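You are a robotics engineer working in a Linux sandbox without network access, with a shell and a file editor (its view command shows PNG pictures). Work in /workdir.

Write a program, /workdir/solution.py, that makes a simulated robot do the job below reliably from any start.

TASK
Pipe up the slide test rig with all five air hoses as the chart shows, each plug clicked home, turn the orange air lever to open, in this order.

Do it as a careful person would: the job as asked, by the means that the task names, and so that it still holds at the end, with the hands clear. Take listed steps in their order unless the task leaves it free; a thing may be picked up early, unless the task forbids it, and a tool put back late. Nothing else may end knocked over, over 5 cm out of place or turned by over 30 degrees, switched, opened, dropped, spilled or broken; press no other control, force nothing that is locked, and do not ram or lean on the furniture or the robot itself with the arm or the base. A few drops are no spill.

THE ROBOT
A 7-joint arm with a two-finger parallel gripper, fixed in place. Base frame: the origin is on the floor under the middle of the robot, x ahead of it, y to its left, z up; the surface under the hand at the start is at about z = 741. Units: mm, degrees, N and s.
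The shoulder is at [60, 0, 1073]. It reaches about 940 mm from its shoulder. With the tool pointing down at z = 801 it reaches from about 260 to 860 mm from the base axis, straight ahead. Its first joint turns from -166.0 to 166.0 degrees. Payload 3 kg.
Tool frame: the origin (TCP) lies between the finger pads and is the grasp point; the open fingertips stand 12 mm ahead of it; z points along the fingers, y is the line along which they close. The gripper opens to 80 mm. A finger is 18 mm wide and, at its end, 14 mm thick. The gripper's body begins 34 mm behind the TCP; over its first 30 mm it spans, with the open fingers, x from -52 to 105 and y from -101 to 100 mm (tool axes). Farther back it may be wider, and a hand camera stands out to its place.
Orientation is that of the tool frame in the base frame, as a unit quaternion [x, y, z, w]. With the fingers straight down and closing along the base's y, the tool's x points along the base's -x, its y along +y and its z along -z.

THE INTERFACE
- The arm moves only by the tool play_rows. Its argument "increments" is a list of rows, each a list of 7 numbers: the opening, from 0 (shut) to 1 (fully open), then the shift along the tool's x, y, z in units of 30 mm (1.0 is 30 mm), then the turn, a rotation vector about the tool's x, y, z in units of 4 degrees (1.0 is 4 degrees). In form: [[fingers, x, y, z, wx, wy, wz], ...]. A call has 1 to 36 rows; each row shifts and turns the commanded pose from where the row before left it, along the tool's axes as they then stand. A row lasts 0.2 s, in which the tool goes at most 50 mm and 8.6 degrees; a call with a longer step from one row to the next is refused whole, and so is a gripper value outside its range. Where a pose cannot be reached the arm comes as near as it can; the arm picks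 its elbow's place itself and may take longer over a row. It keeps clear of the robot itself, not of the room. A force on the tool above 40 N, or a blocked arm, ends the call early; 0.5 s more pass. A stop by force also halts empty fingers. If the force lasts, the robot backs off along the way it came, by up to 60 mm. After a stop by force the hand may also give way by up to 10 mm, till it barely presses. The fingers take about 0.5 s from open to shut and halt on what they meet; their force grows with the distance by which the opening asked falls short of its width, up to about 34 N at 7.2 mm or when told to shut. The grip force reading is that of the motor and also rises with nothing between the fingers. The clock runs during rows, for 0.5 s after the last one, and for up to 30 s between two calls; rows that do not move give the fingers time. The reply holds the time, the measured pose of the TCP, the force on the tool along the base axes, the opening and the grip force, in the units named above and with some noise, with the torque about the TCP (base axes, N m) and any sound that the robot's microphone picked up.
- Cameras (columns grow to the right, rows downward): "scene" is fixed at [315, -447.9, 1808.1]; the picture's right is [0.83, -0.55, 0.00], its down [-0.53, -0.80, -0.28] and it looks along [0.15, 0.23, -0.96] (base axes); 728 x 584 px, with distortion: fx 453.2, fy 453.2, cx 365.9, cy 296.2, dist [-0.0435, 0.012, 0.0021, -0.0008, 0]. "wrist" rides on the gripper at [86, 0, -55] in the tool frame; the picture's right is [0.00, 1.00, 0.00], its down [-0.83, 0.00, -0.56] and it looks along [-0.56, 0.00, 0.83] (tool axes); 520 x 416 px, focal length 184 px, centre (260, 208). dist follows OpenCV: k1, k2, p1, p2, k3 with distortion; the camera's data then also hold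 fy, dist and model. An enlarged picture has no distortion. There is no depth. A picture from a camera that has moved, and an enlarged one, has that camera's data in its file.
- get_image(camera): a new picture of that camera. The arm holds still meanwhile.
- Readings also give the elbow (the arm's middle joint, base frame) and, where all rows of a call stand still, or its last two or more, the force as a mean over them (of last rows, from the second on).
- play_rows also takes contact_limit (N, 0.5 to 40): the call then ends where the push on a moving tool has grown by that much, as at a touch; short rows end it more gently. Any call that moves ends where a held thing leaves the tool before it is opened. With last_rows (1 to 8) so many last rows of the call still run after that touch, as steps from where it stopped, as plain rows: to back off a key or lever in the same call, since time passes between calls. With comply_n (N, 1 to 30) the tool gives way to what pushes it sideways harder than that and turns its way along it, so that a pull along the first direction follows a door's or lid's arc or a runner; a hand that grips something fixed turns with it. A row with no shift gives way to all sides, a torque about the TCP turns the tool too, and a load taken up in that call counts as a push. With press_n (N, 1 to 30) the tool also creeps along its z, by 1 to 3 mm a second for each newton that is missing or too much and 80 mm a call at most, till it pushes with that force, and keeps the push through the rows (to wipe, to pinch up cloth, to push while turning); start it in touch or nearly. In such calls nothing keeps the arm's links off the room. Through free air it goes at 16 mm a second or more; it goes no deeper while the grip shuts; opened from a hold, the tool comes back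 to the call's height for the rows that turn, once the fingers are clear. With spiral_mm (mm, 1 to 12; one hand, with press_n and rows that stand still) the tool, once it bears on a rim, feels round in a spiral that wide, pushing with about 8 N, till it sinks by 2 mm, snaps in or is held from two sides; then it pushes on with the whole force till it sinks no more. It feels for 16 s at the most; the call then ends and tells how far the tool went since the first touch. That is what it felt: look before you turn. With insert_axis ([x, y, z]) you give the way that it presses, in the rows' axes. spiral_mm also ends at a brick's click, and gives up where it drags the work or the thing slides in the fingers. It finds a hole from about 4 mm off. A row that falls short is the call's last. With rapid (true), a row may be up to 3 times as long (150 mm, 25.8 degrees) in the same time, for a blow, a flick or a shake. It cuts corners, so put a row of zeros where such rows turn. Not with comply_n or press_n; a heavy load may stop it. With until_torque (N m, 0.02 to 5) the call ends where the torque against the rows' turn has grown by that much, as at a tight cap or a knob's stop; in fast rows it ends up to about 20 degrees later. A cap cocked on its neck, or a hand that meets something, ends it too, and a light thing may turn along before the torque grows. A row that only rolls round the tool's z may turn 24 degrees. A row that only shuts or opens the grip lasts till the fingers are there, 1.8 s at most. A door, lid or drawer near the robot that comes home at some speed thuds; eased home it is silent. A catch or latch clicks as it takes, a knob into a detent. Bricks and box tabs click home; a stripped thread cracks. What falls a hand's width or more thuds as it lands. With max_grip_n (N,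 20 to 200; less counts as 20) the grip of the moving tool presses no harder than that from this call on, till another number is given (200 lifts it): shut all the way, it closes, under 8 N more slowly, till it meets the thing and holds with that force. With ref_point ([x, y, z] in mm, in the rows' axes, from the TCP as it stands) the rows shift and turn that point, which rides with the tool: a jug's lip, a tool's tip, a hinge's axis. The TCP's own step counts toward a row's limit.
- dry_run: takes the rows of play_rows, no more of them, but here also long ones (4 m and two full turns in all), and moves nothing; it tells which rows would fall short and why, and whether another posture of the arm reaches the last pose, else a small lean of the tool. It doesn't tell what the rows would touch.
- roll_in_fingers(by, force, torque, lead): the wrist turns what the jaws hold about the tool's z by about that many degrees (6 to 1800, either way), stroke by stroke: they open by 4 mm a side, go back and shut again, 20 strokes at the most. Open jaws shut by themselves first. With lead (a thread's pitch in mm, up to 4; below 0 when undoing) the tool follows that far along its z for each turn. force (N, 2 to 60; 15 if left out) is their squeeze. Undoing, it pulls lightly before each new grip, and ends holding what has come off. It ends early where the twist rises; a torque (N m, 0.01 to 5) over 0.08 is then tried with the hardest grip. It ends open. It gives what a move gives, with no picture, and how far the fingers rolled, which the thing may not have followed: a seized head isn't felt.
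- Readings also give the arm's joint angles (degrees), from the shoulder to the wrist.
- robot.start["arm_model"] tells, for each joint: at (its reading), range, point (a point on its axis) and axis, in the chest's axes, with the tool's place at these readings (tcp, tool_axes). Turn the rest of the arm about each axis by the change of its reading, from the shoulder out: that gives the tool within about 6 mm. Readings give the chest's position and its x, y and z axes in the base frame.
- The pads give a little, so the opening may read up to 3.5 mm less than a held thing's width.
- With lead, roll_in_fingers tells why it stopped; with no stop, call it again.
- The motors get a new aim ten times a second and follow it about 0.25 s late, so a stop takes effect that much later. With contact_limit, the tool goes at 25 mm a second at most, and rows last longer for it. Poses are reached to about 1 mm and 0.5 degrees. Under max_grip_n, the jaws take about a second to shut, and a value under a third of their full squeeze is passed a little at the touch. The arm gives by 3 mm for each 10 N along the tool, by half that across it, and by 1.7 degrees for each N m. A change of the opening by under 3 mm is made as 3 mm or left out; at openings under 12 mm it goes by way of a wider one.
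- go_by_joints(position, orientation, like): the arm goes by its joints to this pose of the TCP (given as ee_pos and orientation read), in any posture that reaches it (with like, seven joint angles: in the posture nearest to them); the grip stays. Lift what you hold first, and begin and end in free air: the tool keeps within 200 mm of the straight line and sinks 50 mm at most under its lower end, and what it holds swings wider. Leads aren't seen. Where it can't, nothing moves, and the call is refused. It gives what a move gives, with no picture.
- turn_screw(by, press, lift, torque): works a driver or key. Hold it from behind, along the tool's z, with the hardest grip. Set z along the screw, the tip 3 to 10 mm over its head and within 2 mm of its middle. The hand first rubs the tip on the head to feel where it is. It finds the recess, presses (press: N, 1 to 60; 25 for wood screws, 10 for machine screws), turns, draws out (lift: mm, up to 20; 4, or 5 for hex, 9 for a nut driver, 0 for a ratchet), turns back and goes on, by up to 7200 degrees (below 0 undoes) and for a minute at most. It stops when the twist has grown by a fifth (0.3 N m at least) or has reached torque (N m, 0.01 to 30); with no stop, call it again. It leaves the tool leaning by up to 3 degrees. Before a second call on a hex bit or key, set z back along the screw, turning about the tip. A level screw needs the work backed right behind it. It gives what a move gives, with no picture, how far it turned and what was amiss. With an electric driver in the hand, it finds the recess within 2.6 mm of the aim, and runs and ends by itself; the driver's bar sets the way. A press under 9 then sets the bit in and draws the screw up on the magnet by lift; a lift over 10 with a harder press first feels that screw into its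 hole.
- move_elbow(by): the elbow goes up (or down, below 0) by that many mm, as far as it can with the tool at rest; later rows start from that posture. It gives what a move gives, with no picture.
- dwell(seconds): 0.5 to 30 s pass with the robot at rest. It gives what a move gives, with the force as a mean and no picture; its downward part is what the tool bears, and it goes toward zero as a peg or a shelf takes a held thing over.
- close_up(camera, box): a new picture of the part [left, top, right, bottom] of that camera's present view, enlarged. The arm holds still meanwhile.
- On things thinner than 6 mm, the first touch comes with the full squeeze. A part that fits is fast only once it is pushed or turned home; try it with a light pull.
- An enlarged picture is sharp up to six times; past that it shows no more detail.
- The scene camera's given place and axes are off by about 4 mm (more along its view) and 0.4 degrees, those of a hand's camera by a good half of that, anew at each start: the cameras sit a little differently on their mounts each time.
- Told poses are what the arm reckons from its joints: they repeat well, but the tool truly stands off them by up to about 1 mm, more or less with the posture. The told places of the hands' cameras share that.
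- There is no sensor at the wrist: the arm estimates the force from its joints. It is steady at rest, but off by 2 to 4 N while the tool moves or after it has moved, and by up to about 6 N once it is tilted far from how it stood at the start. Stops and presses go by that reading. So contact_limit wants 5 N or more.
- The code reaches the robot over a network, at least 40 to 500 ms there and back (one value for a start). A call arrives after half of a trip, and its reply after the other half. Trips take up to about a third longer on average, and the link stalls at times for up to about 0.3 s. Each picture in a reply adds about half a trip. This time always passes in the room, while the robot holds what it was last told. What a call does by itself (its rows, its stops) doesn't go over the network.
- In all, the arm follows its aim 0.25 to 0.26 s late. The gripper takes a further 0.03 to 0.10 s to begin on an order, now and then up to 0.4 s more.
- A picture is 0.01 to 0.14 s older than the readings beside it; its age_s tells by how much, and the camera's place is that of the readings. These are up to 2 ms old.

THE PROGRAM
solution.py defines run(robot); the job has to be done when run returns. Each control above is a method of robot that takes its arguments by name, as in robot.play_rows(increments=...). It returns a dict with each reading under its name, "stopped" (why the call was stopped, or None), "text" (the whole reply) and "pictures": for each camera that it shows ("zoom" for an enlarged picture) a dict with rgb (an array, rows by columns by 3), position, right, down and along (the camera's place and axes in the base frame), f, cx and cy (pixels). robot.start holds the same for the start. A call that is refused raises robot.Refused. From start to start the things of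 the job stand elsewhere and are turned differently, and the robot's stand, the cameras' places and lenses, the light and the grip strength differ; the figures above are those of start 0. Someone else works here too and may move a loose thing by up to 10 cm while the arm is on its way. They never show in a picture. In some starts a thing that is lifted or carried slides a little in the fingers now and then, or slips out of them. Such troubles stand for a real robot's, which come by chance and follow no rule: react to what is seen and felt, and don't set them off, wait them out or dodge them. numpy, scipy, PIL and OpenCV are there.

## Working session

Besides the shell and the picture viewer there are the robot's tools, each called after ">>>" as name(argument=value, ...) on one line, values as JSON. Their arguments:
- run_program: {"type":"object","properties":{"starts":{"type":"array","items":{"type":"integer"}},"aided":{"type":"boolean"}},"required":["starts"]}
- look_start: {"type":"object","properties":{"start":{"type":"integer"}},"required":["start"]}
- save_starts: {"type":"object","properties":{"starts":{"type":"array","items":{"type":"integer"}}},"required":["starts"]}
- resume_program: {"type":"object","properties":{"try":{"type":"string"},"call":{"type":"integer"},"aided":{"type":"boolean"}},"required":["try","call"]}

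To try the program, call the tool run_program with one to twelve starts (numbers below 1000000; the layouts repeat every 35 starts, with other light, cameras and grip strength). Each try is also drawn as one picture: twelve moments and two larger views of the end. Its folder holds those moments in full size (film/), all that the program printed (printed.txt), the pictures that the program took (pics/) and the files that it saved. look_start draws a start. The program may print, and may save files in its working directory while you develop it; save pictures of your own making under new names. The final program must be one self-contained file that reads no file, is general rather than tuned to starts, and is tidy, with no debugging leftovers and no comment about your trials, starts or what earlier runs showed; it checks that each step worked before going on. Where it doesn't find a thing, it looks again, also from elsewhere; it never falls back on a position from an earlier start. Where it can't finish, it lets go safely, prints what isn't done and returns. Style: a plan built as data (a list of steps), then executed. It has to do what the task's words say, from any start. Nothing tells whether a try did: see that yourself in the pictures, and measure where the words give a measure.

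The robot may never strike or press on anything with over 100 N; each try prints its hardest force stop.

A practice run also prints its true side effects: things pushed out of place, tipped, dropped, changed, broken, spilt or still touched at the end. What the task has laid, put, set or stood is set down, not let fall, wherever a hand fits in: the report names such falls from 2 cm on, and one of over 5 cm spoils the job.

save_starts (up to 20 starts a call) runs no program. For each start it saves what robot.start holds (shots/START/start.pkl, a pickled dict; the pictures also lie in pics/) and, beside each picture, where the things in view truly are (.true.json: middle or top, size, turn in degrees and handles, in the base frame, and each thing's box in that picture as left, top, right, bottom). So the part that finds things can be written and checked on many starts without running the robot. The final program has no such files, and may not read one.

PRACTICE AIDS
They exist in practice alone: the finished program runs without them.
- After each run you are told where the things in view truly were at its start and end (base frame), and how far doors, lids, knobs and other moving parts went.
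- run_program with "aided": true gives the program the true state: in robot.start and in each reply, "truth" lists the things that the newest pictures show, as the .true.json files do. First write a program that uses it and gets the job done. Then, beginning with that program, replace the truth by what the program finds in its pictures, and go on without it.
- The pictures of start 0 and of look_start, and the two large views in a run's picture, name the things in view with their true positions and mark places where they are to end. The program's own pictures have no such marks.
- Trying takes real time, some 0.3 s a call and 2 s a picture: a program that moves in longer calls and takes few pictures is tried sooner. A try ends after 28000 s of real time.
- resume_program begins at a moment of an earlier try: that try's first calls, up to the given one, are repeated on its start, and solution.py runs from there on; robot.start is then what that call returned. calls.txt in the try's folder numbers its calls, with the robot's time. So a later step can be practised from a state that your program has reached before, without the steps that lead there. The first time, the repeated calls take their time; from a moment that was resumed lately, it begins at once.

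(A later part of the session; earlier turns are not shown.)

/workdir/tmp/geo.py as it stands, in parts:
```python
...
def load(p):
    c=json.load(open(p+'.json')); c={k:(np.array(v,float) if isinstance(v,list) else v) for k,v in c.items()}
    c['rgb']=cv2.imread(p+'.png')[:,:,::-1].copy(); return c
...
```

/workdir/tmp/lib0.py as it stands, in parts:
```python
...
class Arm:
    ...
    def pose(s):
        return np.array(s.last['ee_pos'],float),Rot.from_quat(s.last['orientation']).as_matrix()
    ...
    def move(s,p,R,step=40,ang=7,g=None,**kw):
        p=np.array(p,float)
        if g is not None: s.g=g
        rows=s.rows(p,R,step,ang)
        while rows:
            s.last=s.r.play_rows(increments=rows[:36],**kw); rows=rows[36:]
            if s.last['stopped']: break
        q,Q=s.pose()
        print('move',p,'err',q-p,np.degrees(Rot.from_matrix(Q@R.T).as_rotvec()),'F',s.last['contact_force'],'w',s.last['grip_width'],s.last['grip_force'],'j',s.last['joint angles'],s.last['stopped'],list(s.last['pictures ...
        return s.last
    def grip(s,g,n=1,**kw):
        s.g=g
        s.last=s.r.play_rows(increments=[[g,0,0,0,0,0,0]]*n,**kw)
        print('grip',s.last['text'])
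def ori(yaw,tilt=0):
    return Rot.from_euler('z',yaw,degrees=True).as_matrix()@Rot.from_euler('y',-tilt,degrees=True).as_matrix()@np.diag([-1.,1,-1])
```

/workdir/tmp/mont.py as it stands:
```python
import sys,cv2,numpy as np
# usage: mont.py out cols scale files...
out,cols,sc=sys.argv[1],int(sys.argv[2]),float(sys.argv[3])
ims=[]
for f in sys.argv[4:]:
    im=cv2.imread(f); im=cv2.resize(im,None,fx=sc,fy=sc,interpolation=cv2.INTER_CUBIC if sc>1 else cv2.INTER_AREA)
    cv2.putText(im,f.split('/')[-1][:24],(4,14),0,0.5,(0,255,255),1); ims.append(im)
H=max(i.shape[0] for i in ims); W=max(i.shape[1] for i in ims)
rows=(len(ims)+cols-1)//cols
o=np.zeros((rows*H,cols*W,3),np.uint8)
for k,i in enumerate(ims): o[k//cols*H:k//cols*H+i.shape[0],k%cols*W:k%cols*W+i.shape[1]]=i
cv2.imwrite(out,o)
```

>>> run_program(starts=[6], aided=true)

```text
start 6: the program ran to its end; ended at 26 s after 22 calls; force stops 1, the hardest at 40 N; side effects: none; picture: runs/005_start6/film.png
truly, at the start (base frame, mm): red air hose middle [288.0, -57.0, 739.0]; red hose plug middle [324.0, -231.0, 748.0], turned -159.0 degrees; red hose plug middle [365.0, -215.0, 748.0], turned -159.0 degrees; yellow air hose middle [390.0, 15.0, 744.0]; yellow hose plug middle [441.0, -113.0, 748.0], turned -149.0 degrees; yellow hose plug middle [479.0, -90.0, 748.0], turned -149.0 degrees; blue air hose middle [482.0, 107.0, 745.0]; blue hose plug middle [474.0, 4.0, 748.0], turned -172.0 degrees; blue hose plug middle [518.0, 10.0, 748.0], turned -172.0 degrees; yellow air hose middle [473.0, -379.0, 744.0]; yellow hose plug middle [456.0, -243.0, 748.0], turned -2.0 degrees; yellow hose plug middle [500.0, -244.0, 748.0], turned -2.0 degrees; blue air hose middle [526.0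, -473.0, 745.0]; blue hose plug middle [510.0, -371.0, 748.0], turned -4.0 degrees; blue hose plug middle [554.0, -374.0, 748.0], turned -4.0 degrees; orange air lever middle [636.0, 104.0, 836.0], turned to 0.0 degrees (shut 0.0, open 90.0)
truly, at the end (base frame, mm): red air hose middle [288.0, -57.0, 739.0]; red hose plug middle [324.0, -231.0, 748.0], turned -159.0 degrees; red hose plug middle [365.0, -215.0, 748.0], turned -159.0 degrees; yellow air hose middle [390.0, 15.0, 744.0]; blue air hose middle [482.0, 107.0, 745.0]; blue hose plug middle [518.0, 10.0, 748.0], turned -172.0 degrees; yellow air hose middle [473.0, -379.0, 744.0]; yellow hose plug middle [456.0, -243.0, 748.0], turned -2.0 degrees; yellow hose plug middle [500.0, -244.0, 748.0], turned -2.0 degrees; blue air hose middle [526.0, -473.0, 745.0]; blue hose plug middle [510.0, -371.0, 748.0], turned -4.0 degrees; blue hose plug middle [554.0, -374.0, 748.0], turned -4.0 degrees; orange air lever middle [636.0, 104.0, 836.0], turned to 0.0 degrees (shut 0.0, open 90.0); hose chart middle [875.0, -144.0, 873.0], turned -85.0 degrees
truly, parts that move: orange air lever turns from 0 (shut) to 90 (open) degrees: 0 at the start, 0 to 0 on the way, 0 at the end
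p_force: 21.6
joint angles: [13.6, 20.5, -11.1, 142.6, -35.2, 19.0, 118.5]
elbow: [244.9, 28.9, 1341.0]
joints allow a turn about the tool's z of: [70.0, -350.0]
chest position: [0.1, 0.2, 1072.9]
chest axes: [[1.0, 0.0, 0.0], [0.0, 1.0, 0.0], [0.0, 0.0, 1.0]]
stops so far: 1, the hardest at 40 N
move [517.16  15.94 816.42] err [-0.46  0.16 -0.52] [-0.    0.22 -0.1 ] F [-0.6, 0.0, -1.3] w 0.0 22.5 j [16.2, 15.8, -12.7, 143.8, -30.9, 23.0, 114.8] None []
move [550.   -40.   819.42] err [ 0.    0.   -0.12] [-0.24 -0.06  0.08] F [-0.6, 0.6, 0.8] w 0.0 22.2 j [-25.9, 19.7, 13.7, 144.6, -39.3, 2.0, 25.4] None []
move [560.   -40.   789.42] err [ 0.4   0.6  -0.72] [ 0.24  0.05 -0.08] F [-1.3, -1.2, -0.6] w 0.0 21.8 j [-19.4, 25.7, 6.8, 140.8, -42.2, -1.2, 28.6] None []
[{'name': 'blue air hose', 'centre': [482.0, 107.0, 745.0], 'corners': [[457.0, 171.0, 744.0], [471.0, 25.0, 748.0], [515.0, 31.0, 748.0], [485.0, 180.0, 744.0]], 'top_z': 748.0}, {'name': 'blue hose plug', 'centre': [474.0, 4.0, 748.0], 'size': [13.0, 13.0, 46.0], 'yaw': -172.0, 'tilt': 90, 'foot_top_z': [742.0, 755.0]}, {'name': 'blue hose plug', 'centre': [518.0, 10.0, 748.0], 'size': [13.0, 13.0, 46.0], 'yaw': -172.0, 'tilt': 90, 'foot_top_z': [742.0, 755.0]}, {'name': 'blue air hose', 'centre': [526.0, -473.0, 745.0], 'corners': [[507.0, -537.0, 744.0], [538.0, -536.0, 744.0], [553.0, -395.0, 748.0], [509.0, -392.0, 748.0]], 'top_z': 748.0}, {'name': 'blue hose plug', 'centre': [510.0, -371.0, 748.0], 'size': [13.0, 13.0, 46.0], 'yaw': -4.0, 'tilt': 90, 'foot_top_z': [742.0, 755.0]}, {'name': 'blue hose plug', 'centre': [554.0, -374.0, 748.0], 'size': [13.0, 13.0, 46.0], 'yaw': -4.0, 'tilt': 90, 'foot_top_z': [742.0, 755.0]}]
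move [575.   -40.   789.42] err [ 0.3  -0.6  -0.12] [ 0.24  0.07 -0.08] F [-0.3, -1.8, -0.1] w 0.0 22.2 j [-21.3, 27.0, 9.2, 138.3, -40.8, 0.8, 27.3] None []
move [600.   -40.   789.42] err [-2.1   1.    0.48] [-0.23  0.3  -0.03] F [-4.7, 0.7, 1.8] w 0.0 21.8 j [-21.7, 28.8, 11.1, 134.3, -39.1, 3.8, 26.1] None []
time: 25.1
ee_pos: [597.9, -39.0, 789.9]
orientation: [0.0, 0.992, -0.002, 0.128]
contact_force: [-4.7, 0.7, 1.8]
moment: [0.13, 0.17, 0.03]
grip_width: 0.0
grip_force: 21.8
joint angles: [-21.7, 28.8, 11.1, 134.3, -39.1, 3.8, 26.1]
elbow: [272.9, -68.3, 1311.0]
joints allow a turn about the tool's z of: [180.0, -260.0]
chest position: [-0.0, 0.2, 1072.9]
chest axes: [[1.0, 0.0, 0.0001], [0.0, 1.0, 0.0], [-0.0001, 0.0, 1.0]]
stops so far: 1, the hardest at 40 N
```

```bash
cd /workdir; head -75 runs/005_start6/printed.txt | grep -v -E "chest|elbow|orientation"; python3 tmp/mont.py tmp/m.png 4 0.8 runs/005_start6/pics/*zoom.png
```

```text
move [ 450. -100.  950.] err [ 0.   0.4 -0.3] [ 0.    0.23 -0.23] F [0.5, -1.9, -0.2] w 80.0 0.0 j [-7.1, -13.7, -7.5, 153.8, -2.8, 39.9, -12.1] None []
grip time: 3.8
ee_pos: [450.0, -100.1, 950.0]
contact_force: [0.5, -1.6, -0.2]
mean force: [0.49, -1.61, -0.22]
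moment: [0.1, 0.19, 0.05]
grip_width: 80.0
grip_force: 0.1
joint angles: [-7.1, -13.7, -7.6, 153.9, -2.7, 39.8, -12.4]
joints allow a turn about the tool's z of: [140.0, -240.0]
grip time: 4.8
ee_pos: [450.0, -100.1, 950.0]
contact_force: [0.5, -1.5, -0.3]
mean force: [0.47, -1.58, -0.24]
moment: [0.1, 0.19, 0.04]
grip_width: 80.0
grip_force: 0.0
joint angles: [-7.1, -13.7, -7.6, 153.9, -2.7, 39.8, -12.4]
joints allow a turn about the tool's z of: [140.0, -240.0]
move [517.16  15.94 816.42] err [-0.06 -0.84 -0.92] [-0.4  -0.04  0.02] F [-0.9, -0.7, 0.4] w 28.3 0.1 j [7.0, 15.6, -4.3, 143.3, -37.0, 24.1, 119.2] None []
move [517.16  15.94 766.42] err [ 0.64  0.06 22.38] [ 0.2  -0.36  0.31] F [-0.7, -0.9, -1.9] w 28.3 0.1 j [13.8, 20.5, -11.3, 142.7, -35.6, 18.8, 119.0] stopped in row 2: the force on the tool passed its limit at 40 N (the readings are from after the stop); the commanded pose is now the measured one []
move [517.16  15.94 756.42] err [ 0.74  0.16 31.98] [ 0.29 -0.44  0.32] F [-1.8, -0.7, -0.7] w 28.3 0.1 j [13.9, 20.6, -11.4, 142.7, -35.7, 18.6, 119.2] stopped in row 1: the force on the tool changed by as much as was asked; the commanded pose now lies on the row's line, as far along as the tool got []
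time: 11.6
ee_pos: [517.9, 16.1, 788.4]
contact_force: [-1.8, -0.7, -0.7]
moment: [-0.06, 0.02, 0.13]
grip_width: 28.3
grip_force: 0.1
joint angles: [13.9, 20.6, -11.4, 142.7, -35.7, 18.6, 119.2]
joints allow a turn about the tool's z of: [70.0, -350.0]
stops so far: 1, the hardest at 40 N
stopped in row 1: the force on the tool changed by as much as was asked; the commanded pose now lies on the row's line, as far along as the tool got
grip time: 13.3
ee_pos: [517.7, 16.1, 788.8]
contact_force: [-1.9, -1.0, -1.7]
mean force: [-2.1, -0.93, -1.23]
moment: [-0.13, 0.03, 0.08]
grip_width: 0.0
grip_force: 21.6
joint angles: [13.6, 20.5, -11.1, 142.6, -35.2, 19.0, 118.5]
joints allow a turn about the tool's z of: [70.0, -350.0]
stops so far: 1, the hardest at 40 N
move [517.16  15.94 816.42] err [-0.46  0.16 -0.52] [-0.    0.22 -0.1 ] F [-0.6, 0.0, -1.3] w 0.0 22.5 j [16.2, 15.8, -12.7, 143.8, -30.9, 23.0, 114.8] None []
move [550.   -40.   819.42] err [ 0.    0.   -0.12] [-0.24 -0.06  0.08] F [-0.6, 0.6, 0.8] w 0.0 22.2 j [-25.9, 19.7, 13.7, 144.6, -39.3, 2.0, 25.4] None []
move [560.   -40.   789.42] err [ 0.4   0.6  -0.72] [ 0.24  0.05 -0.08] F [-1.3, -1.2, -0.6] w 0.0 21.8 j [-19.4, 25.7, 6.8, 140.8, -42.2, -1.2, 28.6] None []
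[{'name': 'blue air hose', 'centre': [482.0, 107.0, 745.0], 'corners': [[457.0, 171.0, 744.0], [471.0, 25.0, 748.0], [515.0, 31.0, 748.0], [485.0, 180.0, 744.0]], 'top_z': 748.0}, {'name': 'blue hose plug', 'centre': [474.0, 4.0, 748.0], 'size': [13.0, 13.0, 46.0], 'yaw': -172.0, 'tilt': 90, 'foot_top_z': [742.0, 755.0]}, {'name': 'blue hose plug', 'centre': [518.0, 10.0, 748.0], 'size': [13.0, 13.0, 46.0], 'yaw': -172.0, 'tilt': 90, 'foot_top_z': [742.0, 755.0]}, {'name': 'blue air hose', 'centre': [526.0, -473.0, 745.0], 'corners': [[507.0, -537.0, 744.0], [538.0, -536.0, 744.0], [553.0, -395.0, 748.0], [509.0, -392.0, 748.0]], 'top_z': 748.0}, {'name': 'blue hose plug', 'centre': [510.0, -371.0, 748.0], 'size': [13.0, 13.0, 46.0], 'yaw': -4.0, 'tilt': 90, 'foot_top_z': [742.0, 755.0]}, {'name': 'blue hose plug', 'centre': [554.0, -374.0, 748.0], 'size': [13.0, 13.0, 46.0], 'yaw': -4.0, 'tilt': 90, 'foot_top_z': [742.0, 755.0]}]
move [575.   -40.   789.42] err [ 0.3  -0.6  -0.12] [ 0.24  0.07 -0.08] F [-0.3, -1.8, -0.1] w 0.0 22.2 j [-21.3, 27.0, 9.2, 138.3, -40.8, 0.8, 27.3] None []
move [600.   -40.   789.42] err [-2.1   1.    0.48] [-0.23  0.3  -0.03] F [-4.7, 0.7, 1.8] w 0.0 21.8 j [-21.7, 28.8, 11.1, 134.3, -39.1, 3.8, 26.1] None []
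time: 25.1
ee_pos: [597.9, -39.0, 789.9]
contact_force: [-4.7, 0.7, 1.8]
moment: [0.13, 0.17, 0.03]
grip_width: 0.0
grip_force: 21.8
joint angles: [-21.7, 28.8, 11.1, 134.3, -39.1, 3.8, 26.1]
joints allow a turn about the tool's z of: [180.0, -260.0]
```

View /workdir/tmp/m.png

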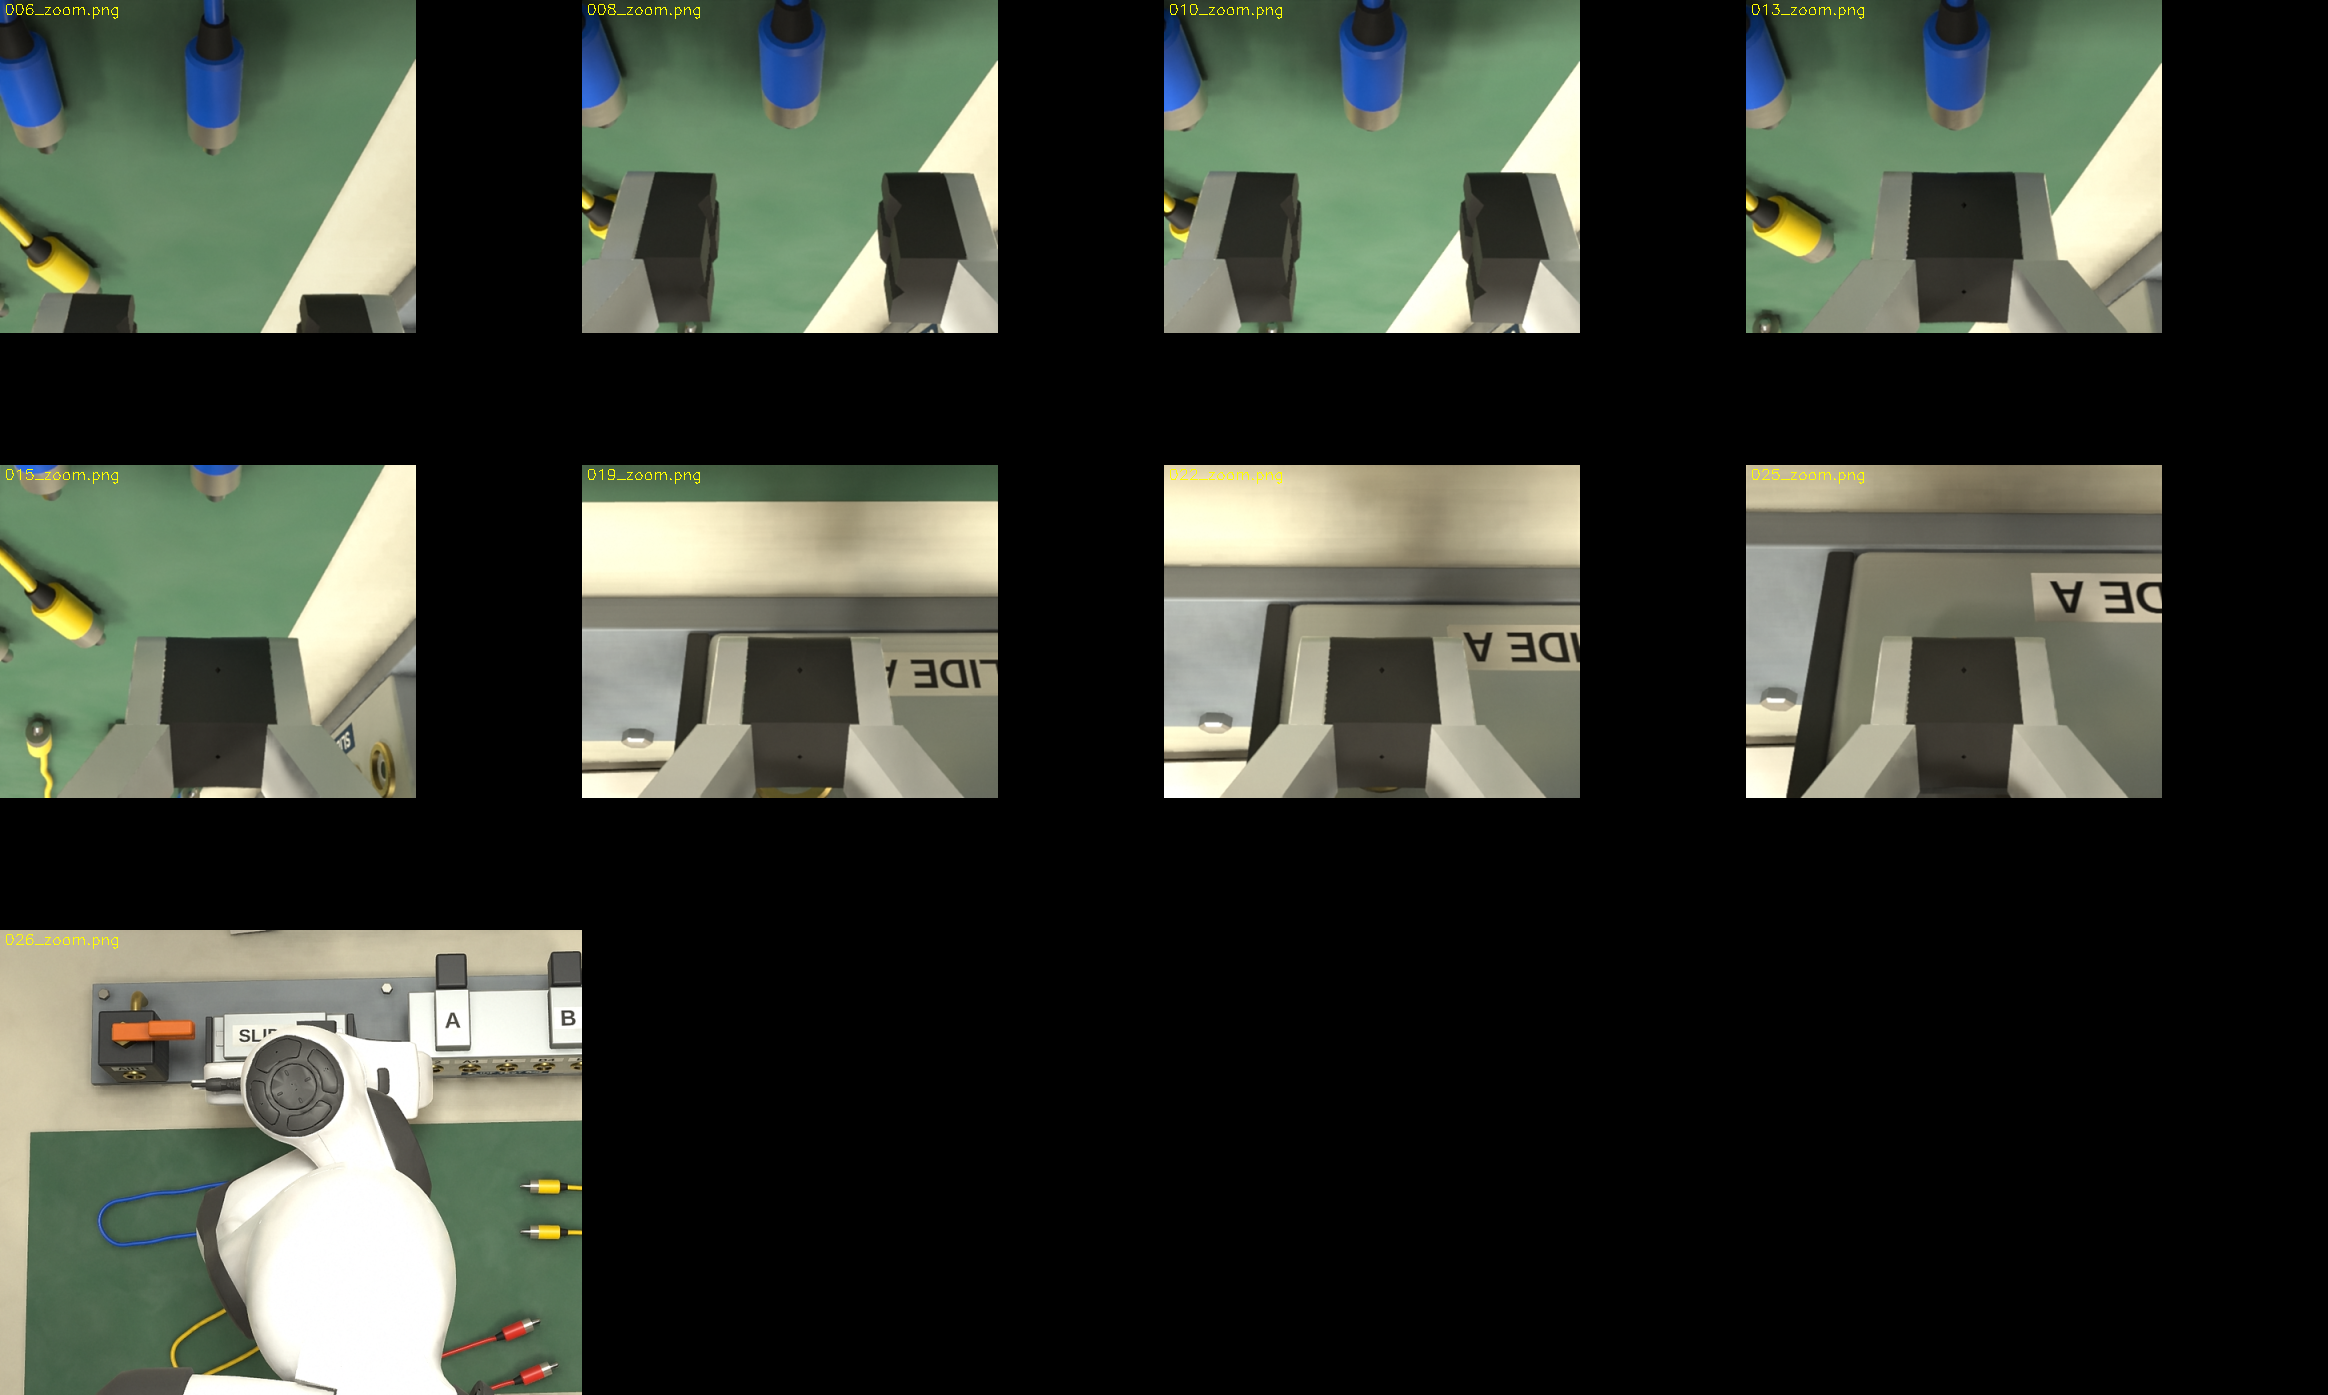

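```bash
cd /workdir; cat > tmp/lay.py <<'E'
import pickle,json,numpy as np,cv2
def rigframe(s):
    t=json.load(open(f'shots/{s}/pics/000_scene.true.json'))['things']
    L=[x for x in t if 'lever' in x['name']][0]
    p=np.array(L['pivot']);h=np.array(L['handles'][0]); d=(p-h)[:2]
    yaw=np.round((np.degrees(np.arctan2(d[1],d[0]))-90)/45)*45
    c,s_=np.cos(np.radians(yaw)),np.sin(np.radians(yaw))
    A=np.array([c,s_,0]);U=np.array([-s_,c,0])
    return p*[1,1,0]-26*A-350*U,A,U,yaw,t
def proj(c,P):
    q=(P-c['position'])@np.array([c['right'],c['down'],c['along']]).T
    x,y=q[...,0]/q[...,2],q[...,1]/q[...,2]
    if 'dist' in c:
        k1,k2,p1,p2,k3=c['dist'];r=x*x+y*y;k=1+k1*r+k2*r*r+k3*r**3
        x,y=x*k+2*p1*x*y+p2*(r+2*x*x),y*k+p1*(r+2*y*y)+2*p2*x*y
    return x*c['f']+c['cx'],y*c.get('fy',c['f'])+c['cy']
if __name__=='__main__':
  ims=[]
  for s in range(35):
    O,A,U,yaw,t=rigframe(s)
    d=pickle.load(open(f'shots/{s}/start.pkl','rb'));c=d['pictures']['scene']
    uu,aa=np.meshgrid(np.arange(480,-480,-2.),np.arange(40,-400,-2.))
    P=O+aa[...,None]*A+uu[...,None]*U+[0,0,744]
    x,y=proj(c,P)
    im=cv2.remap(c['rgb'],x.astype('f4'),y.astype('f4'),cv2.INTER_LINEAR)
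    cv2.putText(im,str(s),(5,25),0,0.8,(255,0,0),2); ims.append(im)
    print(s,yaw,'base at a,u',int(-O@A),int(-O@U),[(x['name'][0],int((x['centre']-O)@A),int((x['centre']-O)@U),int((x['yaw']+90-yaw+180)%360-180)) for x in t if 'plug' in x['name']])
  ims.append(ims[0]*0)
  cv2.imwrite('tmp/m.png',np.vstack([np.hstack(ims[4*k:4*k+4]) for k in range(9)])[:,:,::-1])
E
python3 tmp/lay.py | tr -d "' "
```

```text
00.0baseata,u-610310[(r,-298,-175,-65),(r,-256,-159,-69),(y,-195,259,-67),(y,-155,275,-67),(b,-105,324,-103),(b,-62,315,-103),(y,-176,-81,99),(y,-133,-74,99),(b,-124,-180,98),(b,-81,-174,98)]
10.0baseata,u-610260[(r,-259,-158,-89),(r,-215,-156,-89),(y,-178,89,-80),(y,-162,91,-72),(b,-109,308,-71),(b,-68,322,-71),(y,-197,-73,103),(y,-156,-63,100),(b,-76,-127,73),(b,-33,-139,67)]
245.0baseata,u-759159[(r,-271,-166,-119),(r,-232,-188,-119),(y,-140,43,-58),(y,-103,66,-58),(b,-111,197,-72),(b,-70,211,-72),(y,-123,-20,59),(y,-87,-43,59),(b,-122,-140,102),(b,-79,-131,102)]
345.0baseata,u-659160[(r,-282,-3,-122),(r,-245,-27,-122),(y,-163,136,-69),(y,-123,152,-69),(b,-88,308,-88),(b,-45,311,-87),(y,-176,-2,77),(y,-133,-12,77),(b,-99,-164,57),(b,-63,-187,57)]
445.0baseata,u-709209[(r,-234,4,-95),(r,-191,0,-95),(y,-229,226,-89),(y,-186,227,-89),(b,-96,117,-69),(b,-56,133,-69),(y,-97,45,81),(y,-54,38,81),(b,-128,-123,80),(b,-85,-130,80)]
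545.0baseata,u-710260[(r,-280,-11,-99),(r,-236,-16,-100),(y,-147,120,-81),(y,-106,127,-81),(b,-105,300,-82),(b,-62,306,-82),(y,-157,-92,105),(y,-115,-81,105),(b,-103,-169,64),(b,-63,-188,64)]
60.0baseata,u-610210[(r,-286,-21,-69),(r,-245,-5,-69),(y,-169,97,-59),(y,-131,120,-59),(b,-136,214,-82),(b,-92,220,-82),(y,-154,-33,88),(y,-110,-34,88),(b,-100,-161,86),(b,-56,-164,86)]
745.0baseata,u-710110[(r,-278,-50,-74),(r,-237,-38,-75),(y,-214,164,-100),(y,-171,156,-100),(b,-107,255,-78),(b,-70,277,-67),(y,-179,-19,92),(y,-135,-18,92),(b,-114,-91,111),(b,-73,-74,111)]
845.0baseata,u-760209[(r,-273,-187,-75),(r,-231,-176,-75),(y,-92,65,-102),(y,-49,56,-102),(b,-90,322,-88),(b,-47,324,-88),(y,-169,-38,75),(y,-128,-50,75),(b,-86,-49,74),(b,-44,-62,74)]
9-45.0baseata,u-609159[(r,-287,-165,-92),(r,-243,-166,-92),(y,-123,147,-92),(y,-79,145,-92),(b,-127,254,-52),(b,-93,281,-52),(y,-117,18,101),(y,-73,26,101),(b,-167,-45,86),(b,-123,-48,86)]
100.0baseata,u-610210[(r,-220,-138,-74),(r,-177,-126,-74),(y,-160,41,-69),(y,-119,57,-69),(b,-94,211,-128),(b,-60,184,-128),(y,-135,-34,97),(y,-92,-29,97),(b,-85,-115,123),(b,-49,-92,123)]
1145.0baseata,u-710159[(r,-295,-33,-108),(r,-253,-46,-108),(y,-220,190,-94),(y,-176,188,-94),(b,-114,148,-82),(b,-70,155,-82),(y,-101,9,129),(y,-67,37,129),(b,-136,-55,90),(b,-92,-56,90)]
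1245.0baseata,u-659209[(r,-270,-198,-55),(r,-232,-174,-56),(y,-220,148,-88),(y,-177,149,-88),(b,-118,197,-107),(b,-77,184,-107),(y,-100,-15,120),(y,-63,6,120),(b,-122,-136,84),(b,-79,-141,84)]
1345.0baseata,u-710110[(r,-295,-155,-80),(r,-253,-148,-80),(y,-92,113,-111),(y,-51,96,-111),(b,-109,176,-89),(b,-65,176,-90),(y,-186,-52,98),(y,-142,-46,97),(b,-99,-191,86),(b,-57,-198,79)]
1445.0baseata,u-659259[(r,-302,-22,-128),(r,-268,-50,-128),(y,-133,57,-80),(y,-89,65,-80),(b,-94,295,-53),(b,-60,321,-53),(y,-210,8,86),(y,-167,4,86),(b,-215,-120,83),(b,-172,-125,83)]
1545.0baseata,u-659209[(r,-267,-144,-100),(r,-224,-152,-100),(y,-118,120,-119),(y,-80,98,-119),(b,-101,237,-95),(b,-58,234,-95),(y,-162,-38,58),(y,-125,-61,58),(b,-109,-128,94),(b,-65,-125,94)]
1645.0baseata,u-659259[(r,-230,-12,-77),(r,-187,-2,-77),(y,-134,28,-112),(y,-93,11,-112),(b,-153,135,-61),(b,-114,155,-61),(y,-150,-45,84),(y,-106,-49,84),(b,-101,-176,75),(b,-59,-188,75)]
1745.0baseata,u-759110[(r,-304,-148,-117),(r,-264,-168,-117),(y,-111,132,-67),(y,-70,149,-67),(b,-92,251,-61),(b,-53,272,-61),(y,-189,-31,101),(y,-146,-23,101),(b,-83,-49,91),(b,-40,-48,91)]
1845.0baseata,u-659160[(r,-195,9,-96),(r,-151,5,-96),(y,-183,112,-106),(y,-140,99,-106),(b,-108,277,-64),(b,-56,296,-61),(y,-99,-1,56),(y,-62,-25,56),(b,-104,-191,118),(b,-65,-171,118)]
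190.0baseata,u-610210[(r,-185,9,-92),(r,-141,8,-92),(y,-219,133,-74),(y,-177,145,-74),(b,-82,206,-124),(b,-45,181,-124),(y,-100,-53,91),(y,-56,-52,91),(b,-178,-128,90),(b,-134,-128,90)]
2045.0baseata,u-710260[(r,-238,-3,-85),(r,-193,0,-85),(y,-114,38,-96),(y,-70,33,-96),(b,-82,258,-123),(b,-45,234,-123),(y,-200,-86,97),(y,-156,-81,97),(b,-116,-154,105),(b,-73,-142,105)]
21-45.0baseata,u-609159[(r,-279,-106,-83),(r,-235,-101,-83),(y,-144,56,-97),(y,-101,51,-97),(b,-131,181,-106),(b,-88,168,-106),(y,-167,-69,103),(y,-124,-59,103),(b,-86,-193,77),(b,-43,-202,77)]
2245.0baseata,u-659109[(r,-188,11,-82),(r,-144,16,-82),(y,-104,69,-79),(y,-60,79,-79),(b,-99,260,-85),(b,-54,263,-86),(y,-167,-94,116),(y,-128,-75,116),(b,-116,-182,109),(b,-74,-167,109)]
2345.0baseata,u-710159[(r,-284,-48,-102),(r,-241,-57,-102),(y,-145,74,-88),(y,-101,76,-88),(b,-84,301,-105),(b,-41,291,-105),(y,-157,-17,127),(y,-122,9,127),(b,-116,-123,74),(b,-73,-135,74)]
2445.0baseata,u-659209[(r,-302,-123,-113),(r,-261,-140,-113),(y,-121,36,-90),(y,-77,36,-90),(b,-99,188,-117),(b,-60,167,-117),(y,-208,26,70),(y,-168,11,70),(b,-85,-37,95),(b,-41,-33,95)]
2545.0baseata,u-759159[(r,-302,-118,-95),(r,-257,-121,-95),(y,-147,134,-113),(y,-107,117,-113),(b,-118,280,-114),(b,-56,288,-129),(y,-206,-72,119),(y,-168,-50,120),(b,-123,-50,106),(b,-80,-39,106)]
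2645.0baseata,u-760209[(r,-302,-142,-50),(r,-266,-118,-46),(y,-161,155,-115),(y,-123,137,-117),(b,-105,204,-90),(b,-59,213,-92),(y,-142,43,84),(y,-99,39,84),(b,-98,-128,118),(b,-59,-107,118)]
2745.0baseata,u-710110[(r,-273,-74,-85),(r,-229,-70,-85),(y,-188,67,-81),(y,-145,74,-81),(b,-126,253,-107),(b,-84,241,-107),(y,-169,-15,97),(y,-126,-14,98),(b,-149,-95,109),(b,-80,-79,98)]
2845.0baseata,u-760209[(r,-280,-58,-74),(r,-239,-46,-74),(y,-159,107,-91),(y,-116,107,-91),(b,-114,263,-99),(b,-70,256,-99),(y,-181,38,69),(y,-140,22,69),(b,-88,-60,75),(b,-46,-71,75)]
2945.0baseata,u-759159[(r,-302,-36,-88),(r,-257,-35,-88),(y,-166,143,-89),(y,-122,144,-89),(b,-121,281,-106),(b,-80,269,-106),(y,-169,33,63),(y,-129,13,63),(b,-89,-128,71),(b,-48,-141,71)]
3045.0baseata,u-659209[(r,-310,-163,-82),(r,-265,-157,-82),(y,-181,161,-107),(y,-141,148,-108),(b,-102,251,-89),(b,-58,248,-91),(y,-89,4,110),(y,-48,19,110),(b,-114,-169,113),(b,-74,-152,113)]
3145.0baseata,u-760209[(r,-271,-16,-88),(r,-227,-15,-88),(y,-211,204,-129),(y,-177,176,-129),(b,-140,92,-113),(b,-99,75,-113),(y,-101,-16,67),(y,-63,-38,61),(b,-219,-101,89),(b,-198,-112,108)]
3245.0baseata,u-710260[(r,-290,-112,-120),(r,-252,-135,-120),(y,-145,38,-98),(y,-100,32,-98),(b,-123,255,-112),(b,-83,238,-112),(y,-160,-41,61),(y,-122,-62,61),(b,-120,-175,78),(b,-77,-184,78)]
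3345.0baseata,u-659209[(r,-237,0,-78),(r,-194,7,-78),(y,-204,252,-90),(y,-160,252,-90),(b,-117,130,-114),(b,-77,110,-114),(y,-116,-27,112),(y,-75,-10,112),(b,-130,-123,98),(b,-86,-117,98)]
3445.0baseata,u-710260[(r,-286,-71,-80),(r,-243,-63,-80),(y,-147,31,-75),(y,-105,43,-75),(b,-84,193,-77),(b,-41,203,-78),(y,-121,-45,114),(y,-81,-27,114),(b,-129,-135,109),(b,-88,-120,109)]
```

View /workdir/tmp/m.png

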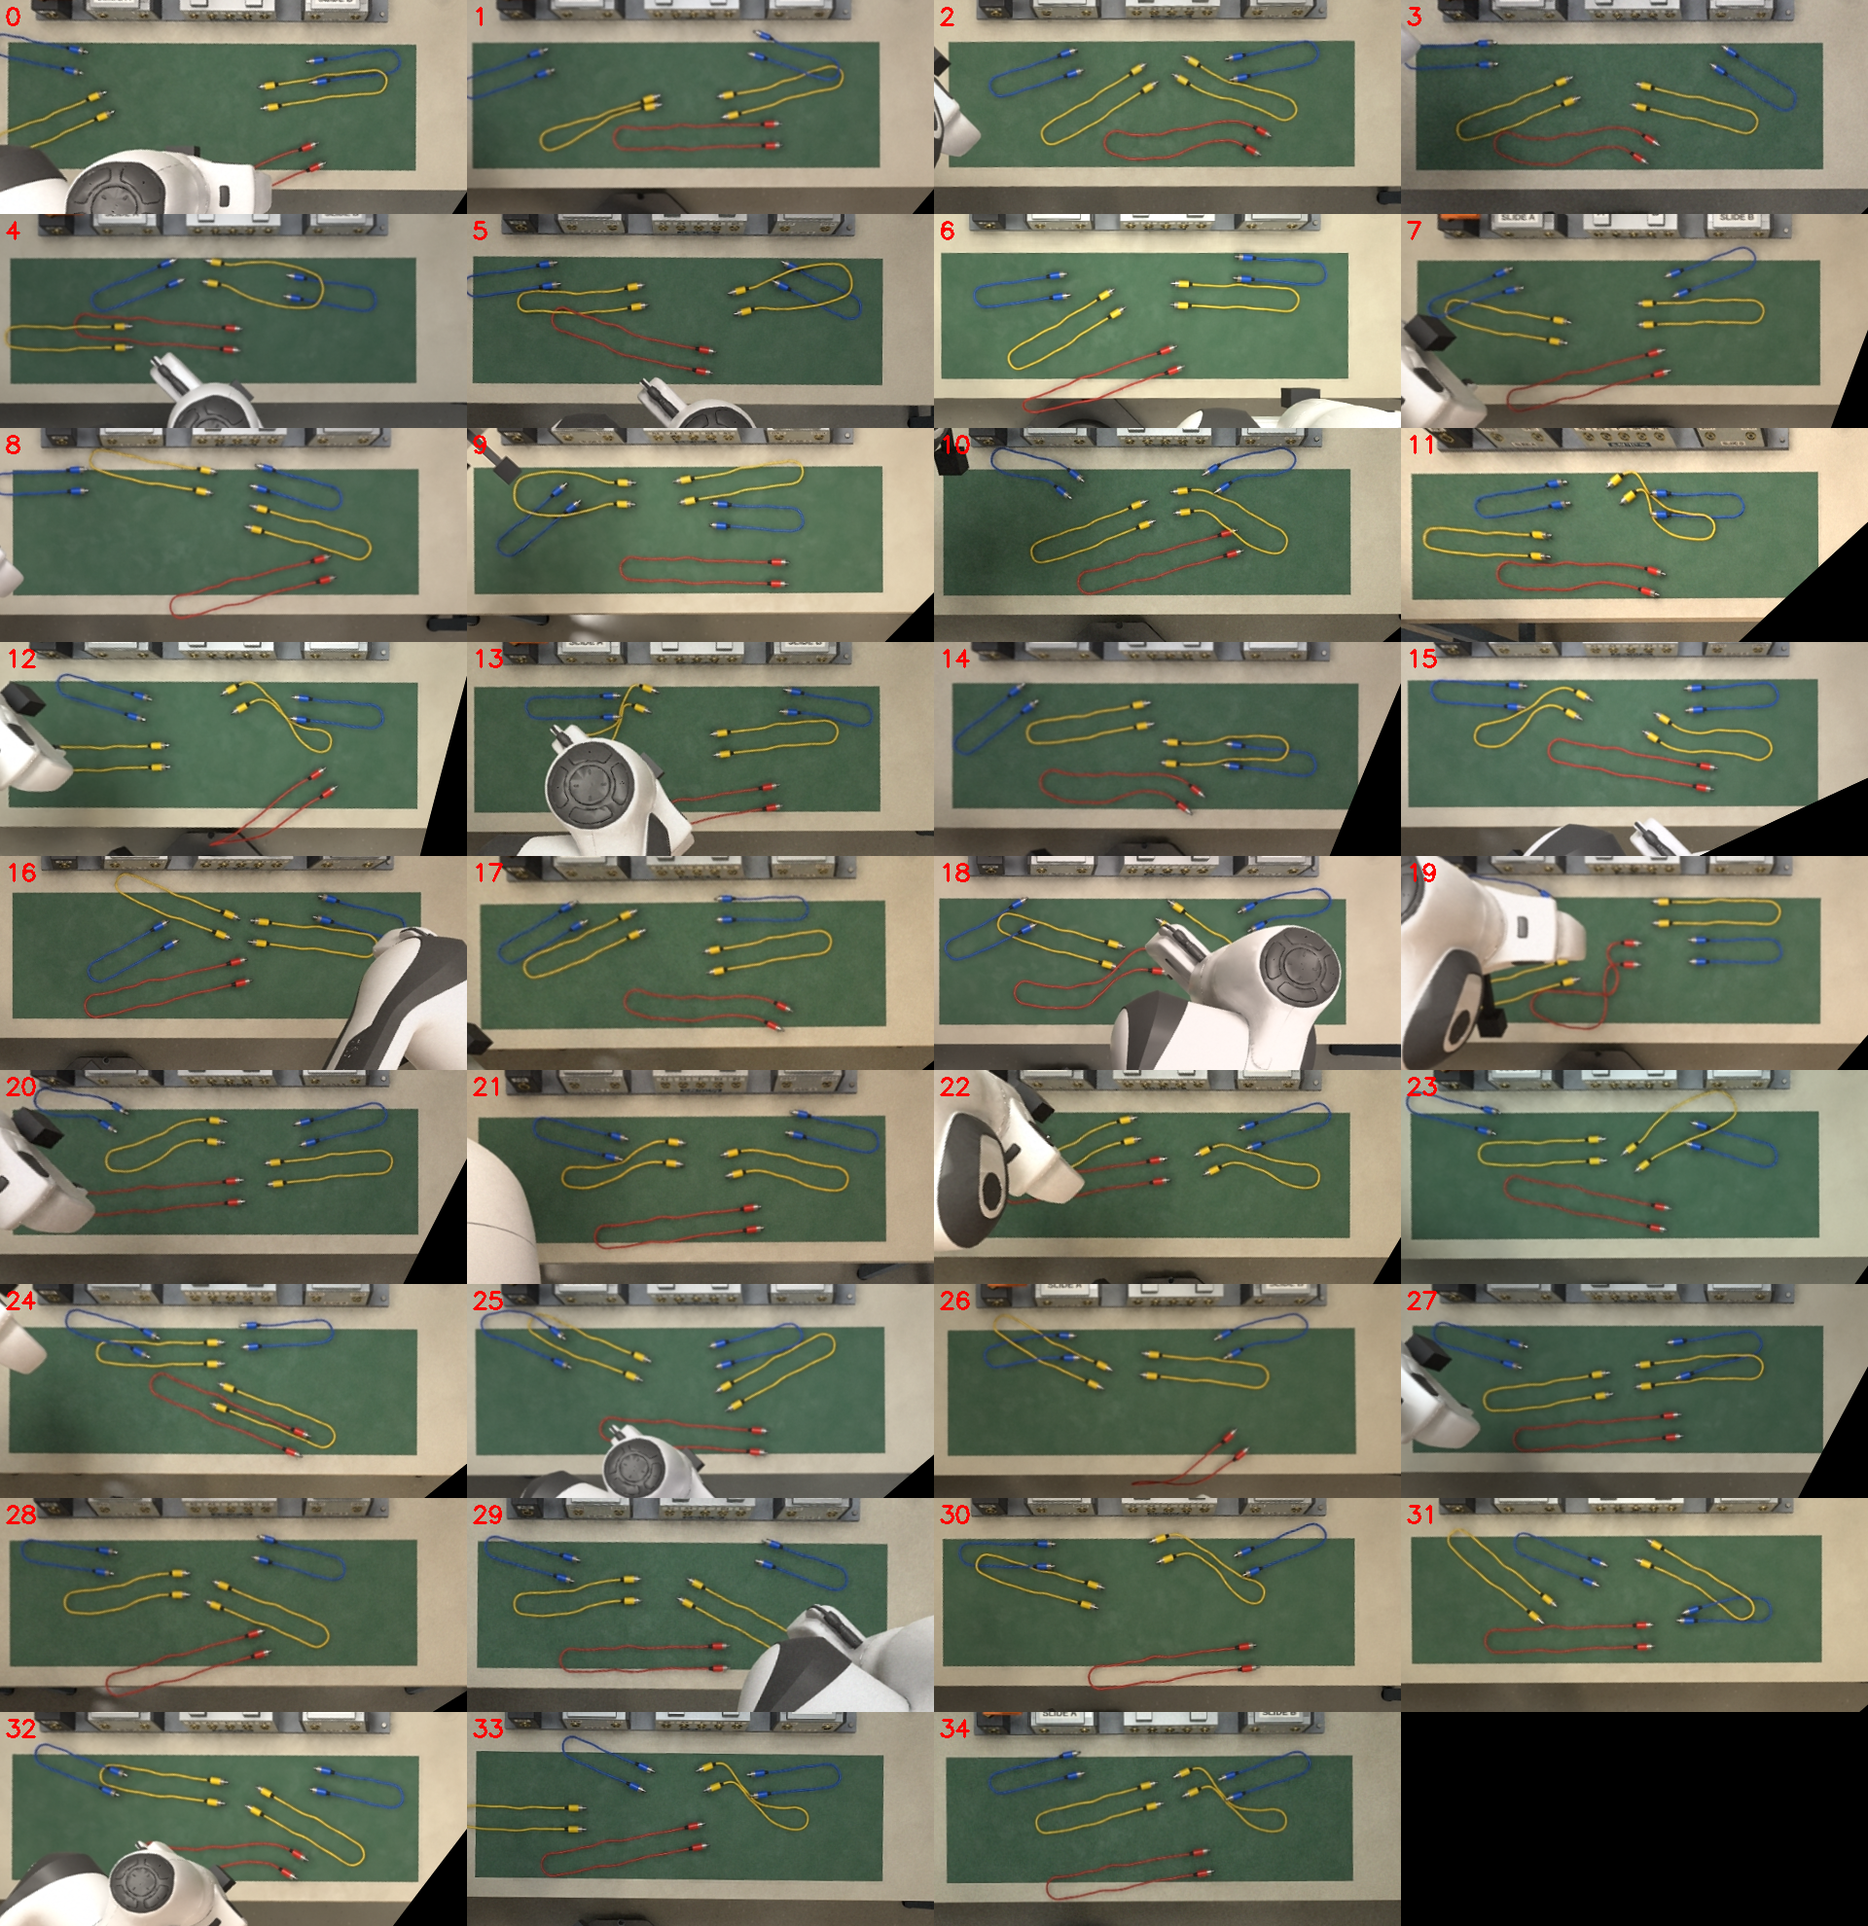

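```bash
cd /workdir; cat >> tmp/lib0.py <<'E'
def tr(r,col=''):
    for t in r['truth']:
        if col in t['name'] and 'lever' not in t['name'] and 'chart' not in t['name']: print('   T',t['name'],t['centre'],t.get('yaw'),t.get('tilt'),t.get('corners',''))
def short(r):
    print('   |',' / '.join(l for l in r['text'].split('\n') if not l.startswith(('chest','elbow','joint','orient','stops so','time'))))
E
sed -i "s/print('grip',s.last\['text'\])/print('grip',s.last['ee_pos'],s.last['grip_width'],s.last['grip_force'],s.last['contact_force'])/; s/,s.last\['stopped'\],list(s.last\['pictures'\]))/,(s.last['stopped'] or '')[:60])/" tmp/lib0.py
cat tmp/lib0.py > solution.py; cat >> solution.py <<'E'
def run(robot):
    a=Arm(robot)
    a.move([450,-100,950],ori(0))
    tilt=15
    hd=-172+90; d=np.array([np.cos(np.radians(hd)),np.sin(np.radians(hd)),0])
    c=np.array([474,4,748.])
    R=ori(hd,tilt)
    g=c-6*d; g[2]=741+1.5+12*np.cos(np.radians(tilt))+9*np.sin(np.radians(tilt))
    a.move(g+[0,0,60],R,g=0.35)
    a.move(g+[0,0,8],R)
    a.move(g-[0,0,5],R,contact_limit=6,step=3)
    short(a.last)
    a.move(g,R); a.grip(0.35)
    Z=[195,208,325,312]
    r=robot.close_up(camera='wrist',box=Z)
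    a.grip(0)
    r=robot.close_up(camera='wrist',box=Z)
    a.move(g+[0,0,60],R)
    r=robot.close_up(camera='wrist',box=Z); tr(r,'blue hose')
    R=ori(0,tilt)
    a.move([530,-40,g[2]+33+30],R)
    a.move([555,-40,g[2]+33],R); a.grip(0)
    r=robot.close_up(camera='wrist',box=Z); tr(r,'blue hose')
    r=robot.get_image(camera='wrist')
    a.move([575,-40,g[2]+33],R); a.grip(0)
    r=robot.close_up(camera='wrist',box=Z); tr(r,'blue hose')
    for x in range(578,600,2):
        a.move([x,-40,g[2]+33],R); 
        if 'sound' in a.last['text'] or 'click' in a.last['text']: short(a.last)
        if a.last['contact_force'][0]<-28: break
    r=robot.close_up(camera='wrist',box=Z); tr(r,'blue hose')
    a.grip(0.3)
    p,R=a.pose()
    a.move(p+[-10,0,60],R)
    r=robot.close_up(camera='wrist',box=[130,60,390,268]); tr(r,'blue hose')
    a.move([400,-250,1000],ori(0))
    r=robot.close_up(camera='scene',box=[150,150,450,400]); tr(r,'blue')
E
```

```text
(no output)
```

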